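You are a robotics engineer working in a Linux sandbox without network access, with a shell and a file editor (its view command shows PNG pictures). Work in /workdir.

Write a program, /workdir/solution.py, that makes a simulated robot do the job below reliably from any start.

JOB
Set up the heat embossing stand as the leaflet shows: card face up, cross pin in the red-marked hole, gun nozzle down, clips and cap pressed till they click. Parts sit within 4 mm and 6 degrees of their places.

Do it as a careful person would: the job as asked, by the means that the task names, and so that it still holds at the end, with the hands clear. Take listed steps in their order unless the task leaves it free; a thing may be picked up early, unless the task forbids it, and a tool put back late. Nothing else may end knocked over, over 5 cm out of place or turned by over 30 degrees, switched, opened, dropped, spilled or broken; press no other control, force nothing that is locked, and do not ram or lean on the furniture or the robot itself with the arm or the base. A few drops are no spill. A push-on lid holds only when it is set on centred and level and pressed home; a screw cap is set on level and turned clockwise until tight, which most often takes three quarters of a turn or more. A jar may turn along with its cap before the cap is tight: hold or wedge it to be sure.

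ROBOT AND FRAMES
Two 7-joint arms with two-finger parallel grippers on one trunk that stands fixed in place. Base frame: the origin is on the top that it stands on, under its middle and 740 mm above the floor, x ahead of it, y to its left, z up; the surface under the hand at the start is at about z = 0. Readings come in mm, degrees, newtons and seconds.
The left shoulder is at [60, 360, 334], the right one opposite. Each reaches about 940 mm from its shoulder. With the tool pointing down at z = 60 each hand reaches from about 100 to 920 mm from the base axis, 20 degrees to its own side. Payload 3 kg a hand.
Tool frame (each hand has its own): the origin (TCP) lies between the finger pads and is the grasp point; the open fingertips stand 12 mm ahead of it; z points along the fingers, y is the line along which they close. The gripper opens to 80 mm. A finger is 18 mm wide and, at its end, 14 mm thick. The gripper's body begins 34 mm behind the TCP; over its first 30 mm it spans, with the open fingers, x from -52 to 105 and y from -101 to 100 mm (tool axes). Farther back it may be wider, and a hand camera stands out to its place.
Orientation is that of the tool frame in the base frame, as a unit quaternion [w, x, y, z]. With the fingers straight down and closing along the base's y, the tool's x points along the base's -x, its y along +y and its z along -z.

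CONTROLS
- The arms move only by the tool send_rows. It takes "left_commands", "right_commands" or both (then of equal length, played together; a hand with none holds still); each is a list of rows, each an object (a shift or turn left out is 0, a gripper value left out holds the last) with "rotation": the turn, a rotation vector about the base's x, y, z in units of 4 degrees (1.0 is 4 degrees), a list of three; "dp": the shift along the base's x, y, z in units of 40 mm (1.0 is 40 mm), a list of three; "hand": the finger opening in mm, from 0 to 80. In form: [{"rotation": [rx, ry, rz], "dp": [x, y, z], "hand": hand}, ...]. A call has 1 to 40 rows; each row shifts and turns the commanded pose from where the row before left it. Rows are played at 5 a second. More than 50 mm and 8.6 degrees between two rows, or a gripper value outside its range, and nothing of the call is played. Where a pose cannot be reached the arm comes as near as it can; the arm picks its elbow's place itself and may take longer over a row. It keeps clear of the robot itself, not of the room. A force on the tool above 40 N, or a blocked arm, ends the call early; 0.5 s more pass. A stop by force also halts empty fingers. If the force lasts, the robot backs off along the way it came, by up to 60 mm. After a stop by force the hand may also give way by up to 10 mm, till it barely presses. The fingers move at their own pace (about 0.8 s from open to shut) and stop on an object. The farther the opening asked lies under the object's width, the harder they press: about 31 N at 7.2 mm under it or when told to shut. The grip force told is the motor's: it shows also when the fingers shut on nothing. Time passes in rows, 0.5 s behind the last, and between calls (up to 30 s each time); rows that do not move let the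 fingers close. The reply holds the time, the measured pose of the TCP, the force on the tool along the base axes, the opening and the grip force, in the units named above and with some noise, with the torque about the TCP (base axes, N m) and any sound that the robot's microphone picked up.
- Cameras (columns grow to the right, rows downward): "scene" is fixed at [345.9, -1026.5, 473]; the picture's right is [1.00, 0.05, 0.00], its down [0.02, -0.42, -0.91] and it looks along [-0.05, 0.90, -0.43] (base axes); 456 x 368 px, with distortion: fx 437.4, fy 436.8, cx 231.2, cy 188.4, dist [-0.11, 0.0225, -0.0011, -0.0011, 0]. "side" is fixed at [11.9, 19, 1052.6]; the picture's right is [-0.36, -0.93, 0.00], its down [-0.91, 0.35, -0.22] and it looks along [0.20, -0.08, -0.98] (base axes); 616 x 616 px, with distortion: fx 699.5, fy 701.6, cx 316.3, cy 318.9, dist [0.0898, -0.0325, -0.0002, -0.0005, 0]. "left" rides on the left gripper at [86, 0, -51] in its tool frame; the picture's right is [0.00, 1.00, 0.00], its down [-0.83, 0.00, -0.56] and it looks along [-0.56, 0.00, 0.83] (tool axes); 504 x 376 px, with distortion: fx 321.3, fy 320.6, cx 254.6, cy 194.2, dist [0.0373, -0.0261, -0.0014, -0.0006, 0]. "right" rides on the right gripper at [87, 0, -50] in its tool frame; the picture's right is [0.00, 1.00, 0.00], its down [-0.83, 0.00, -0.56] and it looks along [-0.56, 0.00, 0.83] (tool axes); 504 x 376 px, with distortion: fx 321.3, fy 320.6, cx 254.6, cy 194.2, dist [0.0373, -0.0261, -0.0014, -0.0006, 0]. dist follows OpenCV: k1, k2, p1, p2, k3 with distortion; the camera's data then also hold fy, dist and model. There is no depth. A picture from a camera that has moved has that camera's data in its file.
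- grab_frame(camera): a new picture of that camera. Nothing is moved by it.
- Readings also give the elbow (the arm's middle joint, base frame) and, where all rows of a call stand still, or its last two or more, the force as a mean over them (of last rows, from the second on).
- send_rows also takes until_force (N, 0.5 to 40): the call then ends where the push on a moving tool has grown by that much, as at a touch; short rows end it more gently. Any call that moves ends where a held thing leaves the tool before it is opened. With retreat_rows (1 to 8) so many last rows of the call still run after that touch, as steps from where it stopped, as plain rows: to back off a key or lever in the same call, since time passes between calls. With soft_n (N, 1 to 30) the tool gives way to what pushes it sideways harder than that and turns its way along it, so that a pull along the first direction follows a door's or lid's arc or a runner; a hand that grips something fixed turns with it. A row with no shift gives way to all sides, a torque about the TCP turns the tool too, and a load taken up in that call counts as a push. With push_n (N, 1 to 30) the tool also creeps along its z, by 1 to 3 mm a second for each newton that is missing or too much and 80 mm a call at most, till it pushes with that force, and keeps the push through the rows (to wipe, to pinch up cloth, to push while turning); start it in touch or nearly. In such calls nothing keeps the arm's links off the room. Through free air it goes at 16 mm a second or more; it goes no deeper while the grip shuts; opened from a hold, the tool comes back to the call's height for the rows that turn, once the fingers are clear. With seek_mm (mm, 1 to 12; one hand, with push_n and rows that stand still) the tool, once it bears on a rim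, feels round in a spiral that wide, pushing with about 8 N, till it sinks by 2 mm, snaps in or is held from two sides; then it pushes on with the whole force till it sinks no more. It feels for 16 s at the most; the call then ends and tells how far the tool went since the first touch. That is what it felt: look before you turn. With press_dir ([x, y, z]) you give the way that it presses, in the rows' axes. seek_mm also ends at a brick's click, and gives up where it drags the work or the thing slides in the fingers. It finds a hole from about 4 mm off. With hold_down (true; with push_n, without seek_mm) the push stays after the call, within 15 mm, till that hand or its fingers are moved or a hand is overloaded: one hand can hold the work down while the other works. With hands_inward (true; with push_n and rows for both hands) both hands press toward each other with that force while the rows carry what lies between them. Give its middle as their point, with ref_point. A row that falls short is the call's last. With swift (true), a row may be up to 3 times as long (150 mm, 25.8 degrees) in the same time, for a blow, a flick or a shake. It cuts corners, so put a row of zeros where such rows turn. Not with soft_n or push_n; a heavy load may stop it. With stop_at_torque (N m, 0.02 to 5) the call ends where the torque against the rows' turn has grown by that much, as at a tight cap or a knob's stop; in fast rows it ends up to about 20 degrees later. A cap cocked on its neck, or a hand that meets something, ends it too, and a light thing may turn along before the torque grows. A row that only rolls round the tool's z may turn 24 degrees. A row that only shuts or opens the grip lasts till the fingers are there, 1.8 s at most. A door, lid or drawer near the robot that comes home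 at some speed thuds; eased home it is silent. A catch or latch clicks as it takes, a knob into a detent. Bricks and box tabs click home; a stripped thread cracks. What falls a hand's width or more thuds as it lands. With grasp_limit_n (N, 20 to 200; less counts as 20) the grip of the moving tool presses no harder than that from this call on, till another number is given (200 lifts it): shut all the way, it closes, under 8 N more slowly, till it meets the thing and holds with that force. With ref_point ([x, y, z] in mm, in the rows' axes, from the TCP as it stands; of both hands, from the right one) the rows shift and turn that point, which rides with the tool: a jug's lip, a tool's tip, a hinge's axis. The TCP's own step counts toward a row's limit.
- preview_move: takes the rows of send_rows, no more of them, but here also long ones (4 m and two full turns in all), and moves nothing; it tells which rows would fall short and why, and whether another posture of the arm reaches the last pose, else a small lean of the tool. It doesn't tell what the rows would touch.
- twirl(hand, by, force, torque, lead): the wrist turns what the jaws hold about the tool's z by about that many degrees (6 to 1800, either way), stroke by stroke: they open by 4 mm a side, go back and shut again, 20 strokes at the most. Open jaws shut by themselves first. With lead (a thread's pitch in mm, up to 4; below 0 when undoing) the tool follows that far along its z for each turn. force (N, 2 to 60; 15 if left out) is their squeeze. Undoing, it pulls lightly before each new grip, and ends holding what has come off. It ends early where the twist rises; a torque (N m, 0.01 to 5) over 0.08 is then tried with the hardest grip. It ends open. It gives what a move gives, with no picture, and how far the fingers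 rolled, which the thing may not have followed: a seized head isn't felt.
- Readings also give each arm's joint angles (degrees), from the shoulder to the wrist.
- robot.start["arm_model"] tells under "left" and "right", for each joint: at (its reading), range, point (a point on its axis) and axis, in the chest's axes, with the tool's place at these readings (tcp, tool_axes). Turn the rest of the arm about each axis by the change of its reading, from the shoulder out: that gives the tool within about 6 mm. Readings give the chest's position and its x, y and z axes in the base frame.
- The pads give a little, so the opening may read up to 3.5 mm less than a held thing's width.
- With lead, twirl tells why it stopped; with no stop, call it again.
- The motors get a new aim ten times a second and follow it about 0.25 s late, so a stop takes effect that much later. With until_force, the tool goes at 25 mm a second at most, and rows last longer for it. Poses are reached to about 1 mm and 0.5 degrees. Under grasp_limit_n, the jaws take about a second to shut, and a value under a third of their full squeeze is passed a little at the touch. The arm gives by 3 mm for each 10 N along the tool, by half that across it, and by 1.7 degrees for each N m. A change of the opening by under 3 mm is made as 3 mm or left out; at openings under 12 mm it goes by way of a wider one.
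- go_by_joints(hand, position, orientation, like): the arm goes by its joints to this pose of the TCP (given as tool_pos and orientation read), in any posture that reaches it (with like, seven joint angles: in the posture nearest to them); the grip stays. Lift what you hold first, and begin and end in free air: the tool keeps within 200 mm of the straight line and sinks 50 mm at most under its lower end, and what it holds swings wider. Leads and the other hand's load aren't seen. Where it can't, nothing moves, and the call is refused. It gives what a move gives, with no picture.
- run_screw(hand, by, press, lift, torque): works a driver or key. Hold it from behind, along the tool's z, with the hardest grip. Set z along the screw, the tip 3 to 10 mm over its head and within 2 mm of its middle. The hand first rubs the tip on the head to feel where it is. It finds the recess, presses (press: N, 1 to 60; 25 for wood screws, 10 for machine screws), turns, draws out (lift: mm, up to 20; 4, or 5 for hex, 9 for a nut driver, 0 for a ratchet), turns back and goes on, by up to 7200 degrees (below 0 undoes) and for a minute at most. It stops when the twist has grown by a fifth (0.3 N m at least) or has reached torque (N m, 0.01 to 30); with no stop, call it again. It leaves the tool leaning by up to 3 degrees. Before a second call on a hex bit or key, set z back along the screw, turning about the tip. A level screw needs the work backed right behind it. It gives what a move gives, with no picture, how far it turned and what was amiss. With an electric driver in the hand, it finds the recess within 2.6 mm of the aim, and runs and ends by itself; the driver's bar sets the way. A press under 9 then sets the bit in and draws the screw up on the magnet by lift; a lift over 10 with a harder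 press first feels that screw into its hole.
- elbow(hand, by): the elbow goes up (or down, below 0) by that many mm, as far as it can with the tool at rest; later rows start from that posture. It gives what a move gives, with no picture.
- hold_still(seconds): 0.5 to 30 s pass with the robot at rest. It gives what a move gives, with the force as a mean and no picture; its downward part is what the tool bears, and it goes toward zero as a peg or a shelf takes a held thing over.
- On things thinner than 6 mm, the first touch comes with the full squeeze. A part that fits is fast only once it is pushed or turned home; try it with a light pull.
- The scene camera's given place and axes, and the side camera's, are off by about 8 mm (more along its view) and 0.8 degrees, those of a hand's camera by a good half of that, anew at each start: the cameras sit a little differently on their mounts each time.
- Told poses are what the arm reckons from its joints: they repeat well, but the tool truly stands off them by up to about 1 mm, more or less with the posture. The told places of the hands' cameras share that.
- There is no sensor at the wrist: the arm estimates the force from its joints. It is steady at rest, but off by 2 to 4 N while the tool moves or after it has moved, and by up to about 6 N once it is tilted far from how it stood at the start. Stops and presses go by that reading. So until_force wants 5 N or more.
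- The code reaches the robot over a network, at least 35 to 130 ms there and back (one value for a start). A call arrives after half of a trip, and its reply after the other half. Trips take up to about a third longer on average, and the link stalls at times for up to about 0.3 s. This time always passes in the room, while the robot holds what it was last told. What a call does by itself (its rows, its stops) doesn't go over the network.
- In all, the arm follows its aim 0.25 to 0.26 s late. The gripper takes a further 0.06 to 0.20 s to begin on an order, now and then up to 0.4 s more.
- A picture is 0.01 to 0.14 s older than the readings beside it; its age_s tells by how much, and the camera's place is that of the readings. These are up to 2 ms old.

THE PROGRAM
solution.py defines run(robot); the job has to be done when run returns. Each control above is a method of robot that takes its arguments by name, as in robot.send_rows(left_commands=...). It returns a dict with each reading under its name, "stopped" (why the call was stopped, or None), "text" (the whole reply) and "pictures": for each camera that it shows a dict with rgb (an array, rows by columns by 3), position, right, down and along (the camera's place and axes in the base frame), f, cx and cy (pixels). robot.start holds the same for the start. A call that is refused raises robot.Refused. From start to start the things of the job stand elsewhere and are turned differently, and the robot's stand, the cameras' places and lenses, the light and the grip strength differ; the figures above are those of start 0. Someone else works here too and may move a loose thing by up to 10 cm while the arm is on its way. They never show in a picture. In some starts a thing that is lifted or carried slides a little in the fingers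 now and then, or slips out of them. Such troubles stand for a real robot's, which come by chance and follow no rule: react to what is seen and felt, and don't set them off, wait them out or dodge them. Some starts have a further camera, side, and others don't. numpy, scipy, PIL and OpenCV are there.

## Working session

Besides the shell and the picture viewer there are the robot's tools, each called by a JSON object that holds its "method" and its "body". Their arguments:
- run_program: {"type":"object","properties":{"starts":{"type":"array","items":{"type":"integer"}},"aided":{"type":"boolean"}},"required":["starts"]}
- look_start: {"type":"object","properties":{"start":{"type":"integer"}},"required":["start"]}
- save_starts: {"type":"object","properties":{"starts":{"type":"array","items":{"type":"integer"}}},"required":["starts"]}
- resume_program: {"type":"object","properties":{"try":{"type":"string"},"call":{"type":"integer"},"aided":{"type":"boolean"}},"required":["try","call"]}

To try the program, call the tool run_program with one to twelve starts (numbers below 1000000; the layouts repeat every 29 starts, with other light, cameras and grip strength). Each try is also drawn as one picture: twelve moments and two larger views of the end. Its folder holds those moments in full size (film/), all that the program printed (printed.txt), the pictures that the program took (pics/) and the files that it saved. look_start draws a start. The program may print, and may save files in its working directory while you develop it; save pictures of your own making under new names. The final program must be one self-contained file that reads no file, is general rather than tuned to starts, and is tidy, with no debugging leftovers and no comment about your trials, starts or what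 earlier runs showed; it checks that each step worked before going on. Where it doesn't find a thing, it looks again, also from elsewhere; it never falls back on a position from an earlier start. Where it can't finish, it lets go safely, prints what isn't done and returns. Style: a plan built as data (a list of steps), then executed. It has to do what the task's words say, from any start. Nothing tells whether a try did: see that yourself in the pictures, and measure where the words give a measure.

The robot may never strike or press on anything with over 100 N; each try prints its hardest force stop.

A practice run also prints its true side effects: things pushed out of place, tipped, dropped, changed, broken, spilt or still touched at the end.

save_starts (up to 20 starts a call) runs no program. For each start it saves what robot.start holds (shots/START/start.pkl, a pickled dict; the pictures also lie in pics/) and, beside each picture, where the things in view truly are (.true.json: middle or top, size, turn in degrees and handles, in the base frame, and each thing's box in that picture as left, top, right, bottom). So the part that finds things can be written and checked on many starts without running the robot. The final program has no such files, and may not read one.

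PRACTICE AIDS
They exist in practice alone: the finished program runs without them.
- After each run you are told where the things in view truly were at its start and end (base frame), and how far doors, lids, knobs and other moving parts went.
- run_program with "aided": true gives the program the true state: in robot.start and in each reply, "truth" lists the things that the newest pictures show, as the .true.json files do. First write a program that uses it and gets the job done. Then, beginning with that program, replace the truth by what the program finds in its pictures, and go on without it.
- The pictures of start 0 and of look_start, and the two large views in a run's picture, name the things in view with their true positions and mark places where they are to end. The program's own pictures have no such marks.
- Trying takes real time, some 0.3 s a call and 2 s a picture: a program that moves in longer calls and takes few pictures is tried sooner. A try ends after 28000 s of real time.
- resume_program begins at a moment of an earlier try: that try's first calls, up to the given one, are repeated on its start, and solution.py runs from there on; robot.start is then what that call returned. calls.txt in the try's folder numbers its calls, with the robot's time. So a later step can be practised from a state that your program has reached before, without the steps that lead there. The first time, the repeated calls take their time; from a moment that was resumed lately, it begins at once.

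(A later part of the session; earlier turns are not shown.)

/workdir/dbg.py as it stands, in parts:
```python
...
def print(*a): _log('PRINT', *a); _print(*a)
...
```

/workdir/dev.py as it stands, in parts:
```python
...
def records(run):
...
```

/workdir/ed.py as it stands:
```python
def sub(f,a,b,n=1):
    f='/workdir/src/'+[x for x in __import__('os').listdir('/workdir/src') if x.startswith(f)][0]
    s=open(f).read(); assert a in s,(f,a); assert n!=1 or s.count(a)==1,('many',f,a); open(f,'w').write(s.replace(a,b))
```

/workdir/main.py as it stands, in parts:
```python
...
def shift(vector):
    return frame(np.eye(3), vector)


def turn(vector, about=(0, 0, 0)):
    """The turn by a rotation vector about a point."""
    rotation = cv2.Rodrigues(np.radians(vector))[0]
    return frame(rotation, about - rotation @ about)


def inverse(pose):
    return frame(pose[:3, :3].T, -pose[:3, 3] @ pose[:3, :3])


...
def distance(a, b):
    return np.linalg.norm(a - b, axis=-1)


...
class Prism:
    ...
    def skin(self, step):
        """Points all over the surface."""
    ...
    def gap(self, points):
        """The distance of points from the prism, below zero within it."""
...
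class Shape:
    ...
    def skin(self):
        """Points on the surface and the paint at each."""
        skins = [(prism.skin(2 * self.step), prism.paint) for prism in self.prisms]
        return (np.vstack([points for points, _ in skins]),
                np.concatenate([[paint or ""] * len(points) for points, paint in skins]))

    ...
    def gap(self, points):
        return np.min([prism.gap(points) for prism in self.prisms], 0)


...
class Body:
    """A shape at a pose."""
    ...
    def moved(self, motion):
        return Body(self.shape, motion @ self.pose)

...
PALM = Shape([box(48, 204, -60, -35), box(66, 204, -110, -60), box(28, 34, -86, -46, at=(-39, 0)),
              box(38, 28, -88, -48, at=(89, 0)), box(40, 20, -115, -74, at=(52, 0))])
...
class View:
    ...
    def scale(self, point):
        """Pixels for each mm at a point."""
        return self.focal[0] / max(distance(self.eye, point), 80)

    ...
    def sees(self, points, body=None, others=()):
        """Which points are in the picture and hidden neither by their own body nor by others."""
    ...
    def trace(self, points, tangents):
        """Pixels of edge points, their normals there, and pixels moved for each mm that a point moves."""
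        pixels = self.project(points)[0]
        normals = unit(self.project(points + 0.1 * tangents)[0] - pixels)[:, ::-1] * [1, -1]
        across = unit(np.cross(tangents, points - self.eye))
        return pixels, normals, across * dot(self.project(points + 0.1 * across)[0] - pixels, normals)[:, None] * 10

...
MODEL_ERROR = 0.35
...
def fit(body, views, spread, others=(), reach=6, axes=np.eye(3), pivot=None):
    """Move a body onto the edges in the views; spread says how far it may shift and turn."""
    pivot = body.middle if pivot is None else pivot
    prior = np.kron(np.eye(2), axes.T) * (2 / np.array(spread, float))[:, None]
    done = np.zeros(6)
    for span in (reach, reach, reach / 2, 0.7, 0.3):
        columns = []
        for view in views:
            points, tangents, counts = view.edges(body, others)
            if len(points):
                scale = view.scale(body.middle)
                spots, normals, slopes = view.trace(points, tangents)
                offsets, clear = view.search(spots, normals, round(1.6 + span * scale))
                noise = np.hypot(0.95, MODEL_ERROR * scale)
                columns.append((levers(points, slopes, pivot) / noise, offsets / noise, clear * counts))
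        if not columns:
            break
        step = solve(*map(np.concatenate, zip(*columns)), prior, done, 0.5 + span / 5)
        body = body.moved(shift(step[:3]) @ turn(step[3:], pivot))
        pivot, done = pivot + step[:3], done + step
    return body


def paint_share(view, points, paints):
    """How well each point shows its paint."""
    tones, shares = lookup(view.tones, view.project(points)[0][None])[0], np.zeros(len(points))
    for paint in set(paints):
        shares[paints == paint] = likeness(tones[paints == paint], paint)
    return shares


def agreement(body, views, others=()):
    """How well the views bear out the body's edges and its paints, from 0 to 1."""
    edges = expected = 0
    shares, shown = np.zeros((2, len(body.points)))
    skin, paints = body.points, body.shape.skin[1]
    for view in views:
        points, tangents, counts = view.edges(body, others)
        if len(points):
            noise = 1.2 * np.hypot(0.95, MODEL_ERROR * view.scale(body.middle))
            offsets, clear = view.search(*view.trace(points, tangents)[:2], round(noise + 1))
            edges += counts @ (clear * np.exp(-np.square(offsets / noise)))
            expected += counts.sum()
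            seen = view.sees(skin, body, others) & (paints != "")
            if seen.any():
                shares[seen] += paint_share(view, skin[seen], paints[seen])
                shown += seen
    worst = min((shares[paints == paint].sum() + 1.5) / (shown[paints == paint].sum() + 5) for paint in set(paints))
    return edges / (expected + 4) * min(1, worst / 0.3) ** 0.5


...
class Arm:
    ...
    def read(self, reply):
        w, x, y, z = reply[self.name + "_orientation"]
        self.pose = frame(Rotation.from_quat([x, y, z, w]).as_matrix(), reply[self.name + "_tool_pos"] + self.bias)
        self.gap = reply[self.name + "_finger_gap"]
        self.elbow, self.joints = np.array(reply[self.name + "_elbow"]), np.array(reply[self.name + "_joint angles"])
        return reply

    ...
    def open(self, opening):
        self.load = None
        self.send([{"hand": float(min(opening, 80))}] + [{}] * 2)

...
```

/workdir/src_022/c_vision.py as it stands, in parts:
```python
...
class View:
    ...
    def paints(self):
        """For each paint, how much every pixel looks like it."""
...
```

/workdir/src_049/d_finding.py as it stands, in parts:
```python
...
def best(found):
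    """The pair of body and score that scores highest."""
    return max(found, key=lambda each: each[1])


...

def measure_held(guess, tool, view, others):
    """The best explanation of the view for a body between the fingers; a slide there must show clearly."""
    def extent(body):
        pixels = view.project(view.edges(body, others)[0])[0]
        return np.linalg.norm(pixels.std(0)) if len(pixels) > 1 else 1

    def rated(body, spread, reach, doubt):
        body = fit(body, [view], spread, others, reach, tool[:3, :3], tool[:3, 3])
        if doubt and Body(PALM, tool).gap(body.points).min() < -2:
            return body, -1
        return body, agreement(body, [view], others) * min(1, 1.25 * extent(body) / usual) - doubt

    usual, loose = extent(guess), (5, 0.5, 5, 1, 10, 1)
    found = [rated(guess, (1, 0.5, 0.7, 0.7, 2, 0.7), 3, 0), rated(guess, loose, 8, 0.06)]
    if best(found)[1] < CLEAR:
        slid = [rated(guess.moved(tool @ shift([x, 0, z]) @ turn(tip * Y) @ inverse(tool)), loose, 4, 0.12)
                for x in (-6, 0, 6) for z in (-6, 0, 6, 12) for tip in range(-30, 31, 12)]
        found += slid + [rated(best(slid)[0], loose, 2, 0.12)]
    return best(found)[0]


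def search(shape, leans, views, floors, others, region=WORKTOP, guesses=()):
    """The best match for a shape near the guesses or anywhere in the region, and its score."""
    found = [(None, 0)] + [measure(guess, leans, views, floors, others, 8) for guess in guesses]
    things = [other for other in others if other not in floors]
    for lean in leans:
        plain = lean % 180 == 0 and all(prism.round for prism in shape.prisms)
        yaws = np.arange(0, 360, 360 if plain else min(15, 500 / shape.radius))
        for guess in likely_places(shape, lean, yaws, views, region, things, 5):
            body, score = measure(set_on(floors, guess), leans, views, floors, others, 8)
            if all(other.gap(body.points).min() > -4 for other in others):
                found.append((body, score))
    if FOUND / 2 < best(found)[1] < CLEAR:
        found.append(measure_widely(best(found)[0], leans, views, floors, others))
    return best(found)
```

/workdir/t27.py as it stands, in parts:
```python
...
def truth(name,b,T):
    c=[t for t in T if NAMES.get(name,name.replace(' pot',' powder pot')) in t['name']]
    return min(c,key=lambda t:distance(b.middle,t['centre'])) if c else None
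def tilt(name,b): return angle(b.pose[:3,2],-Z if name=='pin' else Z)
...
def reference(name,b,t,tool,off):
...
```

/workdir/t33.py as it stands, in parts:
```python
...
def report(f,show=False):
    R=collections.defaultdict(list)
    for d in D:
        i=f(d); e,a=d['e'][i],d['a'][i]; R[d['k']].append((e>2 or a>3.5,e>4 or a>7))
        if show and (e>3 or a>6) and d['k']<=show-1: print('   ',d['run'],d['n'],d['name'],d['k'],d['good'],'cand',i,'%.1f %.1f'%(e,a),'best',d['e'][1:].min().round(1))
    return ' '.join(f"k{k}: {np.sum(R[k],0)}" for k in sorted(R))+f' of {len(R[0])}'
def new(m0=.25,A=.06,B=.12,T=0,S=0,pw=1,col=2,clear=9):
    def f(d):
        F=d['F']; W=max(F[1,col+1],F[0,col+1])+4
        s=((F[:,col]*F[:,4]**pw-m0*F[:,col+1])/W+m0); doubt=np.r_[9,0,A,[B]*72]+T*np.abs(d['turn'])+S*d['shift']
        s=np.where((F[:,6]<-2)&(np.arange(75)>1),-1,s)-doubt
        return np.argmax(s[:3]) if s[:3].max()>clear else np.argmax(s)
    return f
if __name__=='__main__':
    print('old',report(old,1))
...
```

```bash
cd /workdir; pgrep -f t27.py; for f in bench/l0.txt bench/l1.txt; do tail -n 1 $f; done; cat > t34.py <<'EOF'
from t33 import *
def rep2(f):
    R=collections.defaultdict(lambda:np.zeros(3,int))
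    for d in D:
        i=f(d); e,a=d['e'][i],d['a'][i]; R[d['kind']][d['k']]+=e>4 or a>7
    return ' '.join(f'{k}{v}' for k,v in sorted(R.items()))+f' {sum(R.values())}'
if __name__=='__main__':
    print(collections.Counter(d['kind'] for d in D if d['k']==0))
    print('old',rep2(old))
    for m0 in (.3,.45,.55):
      for A,B,T,S in ((.06,.12,0,0),(.05,.08,.001,.003),(.04,.06,.002,.004),(.06,.08,.002,0),(.08,.16,0,0)):
        print(m0,A,B,T,S,rep2(new(m0,A,B,T,S,0)))
    print(report(new(.45,.06,.12,0,0,0),2))
EOF
python3 t34.py
```

```text
049_start123 423
049_start122 438
Counter({'pot': 55, 'pin': 51, 'clip': 41, 'column': 28, 'tile': 27, 'cap': 24, 'gun': 21, 'card': 20, 'holder': 20})
old cap[1 1 2] card[0 0 0] clip[0 0 1] column[0 3 7] gun[1 2 4] holder[0 0 0] pin[1 1 8] pot[2 3 5] tile[0 2 3] [ 5 12 30]
0.3 0.06 0.12 0 0 cap[0 1 1] card[0 0 0] clip[0 1 1] column[0 3 4] gun[0 1 1] holder[0 0 0] pin[1 2 8] pot[1 1 3] tile[0 0 0] [ 2  9 18]
0.3 0.05 0.08 0.001 0.003 cap[0 1 1] card[0 0 0] clip[0 1 1] column[0 2 4] gun[0 1 1] holder[0 0 0] pin[2 4 6] pot[1 2 3] tile[0 0 0] [ 3 11 16]
0.3 0.04 0.06 0.002 0.004 cap[0 1 1] card[0 0 0] clip[0 1 1] column[0 2 4] gun[0 0 1] holder[0 0 0] pin[2 4 7] pot[1 2 3] tile[0 0 0] [ 3 10 17]
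0.3 0.06 0.08 0.002 0 cap[0 1 1] card[0 0 0] clip[0 1 1] column[0 4 5] gun[0 0 1] holder[0 0 0] pin[2 3 8] pot[1 1 3] tile[0 0 0] [ 3 10 19]
0.3 0.08 0.16 0 0 cap[0 1 1] card[0 0 0] clip[0 1 1] column[0 3 5] gun[0 1 2] holder[0 0 0] pin[1 2 9] pot[1 1 3] tile[0 0 0] [ 2  9 21]
0.45 0.06 0.12 0 0 cap[0 1 1] card[0 0 0] clip[0 1 0] column[0 3 3] gun[0 1 1] holder[0 0 0] pin[1 2 9] pot[1 1 2] tile[0 0 0] [ 2  9 16]
0.45 0.05 0.08 0.001 0.003 cap[0 1 1] card[0 0 0] clip[0 1 1] column[0 2 4] gun[0 1 1] holder[0 0 0] pin[2 4 7] pot[1 2 1] tile[0 0 0] [ 3 11 15]
0.45 0.04 0.06 0.002 0.004 cap[0 1 1] card[0 0 0] clip[0 1 1] column[0 2 4] gun[0 0 1] holder[0 0 0] pin[2 4 8] pot[1 2 1] tile[0 0 0] [ 3 10 16]
0.45 0.06 0.08 0.002 0 cap[0 1 1] card[0 0 0] clip[0 1 1] column[0 4 5] gun[0 0 1] holder[0 0 0] pin[2 3 9] pot[1 2 2] tile[0 0 0] [ 3 11 19]
0.45 0.08 0.16 0 0 cap[0 1 1] card[0 0 0] clip[0 1 0] column[0 3 4] gun[0 1 2] holder[0 0 0] pin[0 2 9] pot[1 1 2] tile[0 0 0] [ 1  9 18]
0.55 0.06 0.12 0 0 cap[0 1 1] card[0 0 0] clip[0 1 0] column[0 3 4] gun[0 1 1] holder[0 0 0] pin[1 2 9] pot[1 2 2] tile[0 0 0] [ 2 10 17]
0.55 0.05 0.08 0.001 0.003 cap[1 1 1] card[0 0 0] clip[0 1 1] column[0 2 4] gun[0 1 1] holder[0 0 0] pin[1 3 9] pot[2 2 3] tile[0 0 0] [ 4 10 19]
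0.55 0.04 0.06 0.002 0.004 cap[1 1 1] card[0 0 0] clip[0 1 1] column[0 2 4] gun[0 0 1] holder[0 0 0] pin[2 4 8] pot[2 2 3] tile[0 0 0] [ 5 10 18]
0.55 0.06 0.08 0.002 0 cap[1 1 1] card[0 0 0] clip[0 1 1] column[0 3 4] gun[0 0 1] holder[0 0 0] pin[2 3 9] pot[2 2 4] tile[0 0 0] [ 5 10 20]
0.55 0.08 0.16 0 0 cap[0 1 1] card[0 0 0] clip[0 0 0] column[0 3 4] gun[0 2 2] holder[0 0 0] pin[ 0  2 10] pot[1 1 1] tile[0 0 0] [ 1  9 18]
    039_start12 352 pin 0 False cand 2 3.5 1.7 best 1.0
    039_start12 352 pin 1 False cand 2 3.7 0.8 best 1.2
    039_start19 448 pin 1 False cand 1 4.2 2.6 best 0.2
    040_start2 379 pin 1 True cand 1 2.3 7.0 best 0.3
    040_start4 479 pin 1 True cand 1 3.4 0.7 best 0.9
    041_start11 322 column 1 True cand 1 3.1 0.5 best 1.7
    041_start7 422 gun 1 True cand 2 4.2 0.6 best 0.6
    041_start9 301 pin 0 False cand 2 3.5 1.9 best 0.6
    041_start9 301 pin 1 False cand 1 3.4 3.3 best 2.1
    042_start6 559 cap 0 False cand 2 3.9 0.8 best 1.1
    042_start6 559 cap 1 False cand 31 6.9 14.5 best 0.6
    047_start109 302 column 1 True cand 2 4.3 0.5 best 1.6
    047_start111 259 second clip 1 True cand 42 4.2 5.2 best 0.2
    049_start119 313 pin 1 True cand 1 1.8 6.3 best 0.1
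    049_start123 305 pin 0 False cand 2 3.1 1.2 best 0.6
    049_start123 305 pin 1 False cand 2 3.1 1.8 best 0.7
    040_start12 649 pin 0 False cand 2 3.8 1.6 best 0.8
    040_start12 649 pin 1 False cand 2 3.3 2.3 best 0.4
    041_start17 71 tile 0 False cand 2 3.4 1.4 best 0.4
    041_start17 71 tile 1 False cand 2 3.4 1.5 best 1.4
    041_start17 189 gold pot 1 False cand 1 3.3 0.3 best 1.9
    041_start17 328 silver pot 0 False cand 2 4.6 0.9 best 1.2
    041_start17 328 silver pot 1 False cand 54 5.8 3.8 best 1.4
    041_start17 423 pin 0 False cand 2 3.3 1.1 best 0.4
    041_start17 423 pin 1 False cand 1 3.1 0.3 best 1.7
    042_start10 331 column 1 True cand 1 4.1 0.3 best 1.4
    047_start104 188 gold pot 1 False cand 60 3.3 0.7 best 1.8
    047_start104 408 pin 1 False cand 2 3.8 1.9 best 0.9
    047_start106 317 column 1 False cand 1 5.1 1.2 best 2.4
    047_start110 364 cap 1 True cand 2 3.9 4.1 best 0.4
    049_start116 323 pin 0 False cand 17 5.6 3.3 best 0.3
    049_start116 323 pin 1 False cand 17 4.7 3.1 best 1.2
    049_start116 390 silver pot 0 False cand 2 0.7 6.4 best 0.2
k0: [22  2] k1: [56  9] k2: [69 16] of 287
```

```bash
cd /workdir; cat > /tmp/t.py <<'EOF'
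from t34 import *
for c in (.55,.65,.72,.8,9): print(c,rep2(new(.45,.06,.12,0,0,0,2,c)),report(new(.45,.06,.12,0,0,0,2,c)))
for A,B in ((.04,.12),(.05,.14),(.03,.14),(.06,.16)): print(A,B,rep2(new(.45,A,B,0,0,0,2,9)),report(new(.45,A,B,0,0,0,2,9)))
print('no outer weights',rep2(new(.45,.06,.12,0,0,0,7,9)))
EOF
PYTHONPATH=. python3 /tmp/t.py
```

```text
Traceback (most recent call last):
  File "/tmp/t.py", line 1, in <module>
    from t34 import *
  File "/workdir/t34.py", line 1, in <module>
    from t33 import *
  File "/workdir/t33.py", line 1, in <module>
    from dev import *
  File "/workdir/dev.py", line 2, in <module>
    import numpy as np, cv2
ModuleNotFoundError: No module named 'cv2'
```

```bash
cd /workdir; cp /tmp/t.py t35.py; python3 t35.py
```

```text
0.55 cap[0 3 3] card[0 0 0] clip[0 1 6] column[0 4 6] gun[0 2 3] holder[0 0 0] pin[ 0  1 16] pot[1 3 3] tile[0 4 8] [ 1 18 45] k0: [21  1] k1: [72 18] k2: [96 45] of 287
0.65 cap[0 1 1] card[0 0 0] clip[0 0 1] column[0 3 4] gun[0 2 1] holder[0 0 0] pin[ 1  2 11] pot[1 1 2] tile[0 4 4] [ 2 13 24] k0: [22  2] k1: [59 13] k2: [75 24] of 287
0.72 cap[0 1 1] card[0 0 0] clip[0 1 1] column[0 3 4] gun[0 1 1] holder[0 0 0] pin[ 1  2 10] pot[1 1 2] tile[0 0 0] [ 2  9 19] k0: [22  2] k1: [56  9] k2: [72 19] of 287
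0.8 cap[0 1 1] card[0 0 0] clip[0 1 0] column[0 3 4] gun[0 1 1] holder[0 0 0] pin[1 2 9] pot[1 1 2] tile[0 0 0] [ 2  9 17] k0: [22  2] k1: [56  9] k2: [70 17] of 287
9 cap[0 1 1] card[0 0 0] clip[0 1 0] column[0 3 3] gun[0 1 1] holder[0 0 0] pin[1 2 9] pot[1 1 2] tile[0 0 0] [ 2  9 16] k0: [22  2] k1: [56  9] k2: [69 16] of 287
0.04 0.12 cap[0 1 1] card[0 0 0] clip[0 1 0] column[0 3 4] gun[0 1 2] holder[0 0 0] pin[0 1 8] pot[1 1 2] tile[0 0 0] [ 1  8 17] k0: [22  1] k1: [51  8] k2: [70 17] of 287
0.05 0.14 cap[0 1 2] card[0 0 0] clip[0 0 0] column[0 3 4] gun[0 2 2] holder[0 0 0] pin[ 0  1 10] pot[1 1 1] tile[0 0 0] [ 1  8 19] k0: [21  1] k1: [56  8] k2: [72 19] of 287
0.03 0.14 cap[0 1 3] card[0 0 0] clip[0 0 0] column[0 3 4] gun[0 2 2] holder[0 0 0] pin[ 0  1 13] pot[1 1 1] tile[0 0 1] [ 1  8 24] k0: [24  1] k1: [51  8] k2: [76 24] of 287
0.06 0.16 cap[0 1 3] card[0 0 0] clip[0 0 0] column[0 3 4] gun[0 2 2] holder[0 0 0] pin[ 0  2 13] pot[1 1 1] tile[0 0 0] [ 1  9 23] k0: [21  1] k1: [59  9] k2: [72 23] of 287
no outer weights cap[0 1 1] card[0 0 0] clip[0 1 0] column[0 3 3] gun[0 0 1] holder[0 0 0] pin[0 2 9] pot[1 1 2] tile[0 0 0] [ 1  8 16]
```

```bash
cd /workdir; cat > e3.py <<'EOF'
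from ed import sub
import re
s=open('src/d_finding.py').read()
a=s.index('def measure_held'); b=s.index('def search(')
s=s[:a]+'''def measure_held(guess, tool, view, others):
    """The best explanation of the view for a body between the fingers; a slide there must show clearly."""
    def fitted(body, spread, reach):
        return fit(body, [view], spread, others, reach, tool[:3, :3], tool[:3, 3])

    def evidence(body):
        pixels, _, matches = edge_matches(body, view, others)
        spacing = 0.55 * body.shape.step * view.scale(body.middle)
        distinct = 1 / np.exp(-np.square(distance(pixels[:, None], pixels) / spacing)).sum(1)
        return distinct @ (matches - 0.45), distinct.sum()

    stayed, loose = fitted(guess, (1, 0.5, 0.7, 0.7, 2, 0.7), 3), (5, 0.5, 5, 1, 10, 1)
    score, length = evidence(stayed)
    slid = [(fitted(guess, loose, 8), 0.05)]
    slid += [(fitted(guess.moved(tool @ shift([x, 0, z]) @ turn(tip * Y) @ inverse(tool)), loose, 4), 0.12)
             for x in (-6, 0, 6) for z in (-6, 0, 6, 12) for tip in range(-30, 31, 12)]
    return best([(stayed, score)] + [(body, evidence(body)[0] - doubt * (length + 4)) for body, doubt in slid
                                     if Body(PALM, tool).gap(body.points).min() > -2])[0]


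'''+s[b:]
open('src/d_finding.py','w').write(s)
sub('c','''def agreement(body, views, others=()):''','''def edge_matches(body, view, others):
    """The pixels of the body's edge points, what each counts, and how well the view shows an edge there."""
    points, tangents, counts = view.edges(body, others)
    pixels, normals, _ = view.trace(points, tangents)
    if not len(points):
        return pixels, counts, counts
    noise = 1.2 * np.hypot(0.95, MODEL_ERROR * view.scale(body.middle))
    offsets, clear = view.search(pixels, normals, round(noise + 1))
    return pixels, counts, clear * np.exp(-np.square(offsets / noise))


def agreement(body, views, others=()):''')
sub('c','''        points, tangents, counts = view.edges(body, others)
        if len(points):
            noise = 1.2 * np.hypot(0.95, MODEL_ERROR * view.scale(body.middle))
            offsets, clear = view.search(*view.trace(points, tangents)[:2], round(noise + 1))
            edges += counts @ (clear * np.exp(-np.square(offsets / noise)))
            expected += counts.sum()
            seen = view.sees(skin, body, others) & (paints != "")
            if seen.any():
                shares[seen] += paint_share(view, skin[seen], paints[seen])
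                shown += seen
''','''        _, counts, matches = edge_matches(body, view, others)
        edges, expected = edges + counts @ matches, expected + counts.sum()
        seen = view.sees(skin, body, others) & (paints != "")
        if seen.any():
            shares[seen] += paint_share(view, skin[seen], paints[seen])
            shown += seen
''')
EOF
python3 e3.py; cat > t36.py <<'EOF'
from t27 import *
for run,n in (('049_start116',323),('049_start116',390),('049_start122',416),('047_start105',506),('041_start17',328),('049_start119',313)):
    rec,view=records(run); r=[r for r in rec if r['n']==n and r['tag']=='load'][0]; v=view(r['view']); B=r['bodies']; name=r['name']; b=B[name]; t=truth(name,b,r['truth'])
    oth=[x for k,x in B.items() if k!=name]; ref,_=reference(name,b,t,v.tool,np.array([0,-.8,-.5])); t0=time.time(); c=measure_held(ref,v.tool,v,oth)
    print(run,name,c.middle-t['centre'],round(tilt(name,c),1),t['tilt'],'%.2f'%agreement(c,[v],oth),'%.1fs'%(time.time()-t0))
print(agreement(b.moved(shift([900,0,0])),[v],oth), measure_held(b.moved(shift([900,0,0])),v.tool,v,oth).middle)
EOF
python3 t36.py; python3 build.py
```

```text
049_start116 pin [ 0.16  4.85 -1.03] 94.7 92 0.67 1.3s
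049_start116 silver pot [-1.1  -1.38 -0.67] 1.0 6 0.58 1.5s
049_start122 cap [ 0.14 -1.26 -0.65] 1.1 1 0.60 1.2s
047_start105 gun [-0.16  1.79 -1.02] 4.2 4 0.53 1.6s
041_start17 silver pot [ 1.93  3.54 -0.45] 1.0 0 0.50 1.7s
049_start119 pin [ 1.88  0.75 -1.03] 89.3 91 0.62 1.5s
0.0 [1377.82 -131.25  109.22]
2166 lines
```

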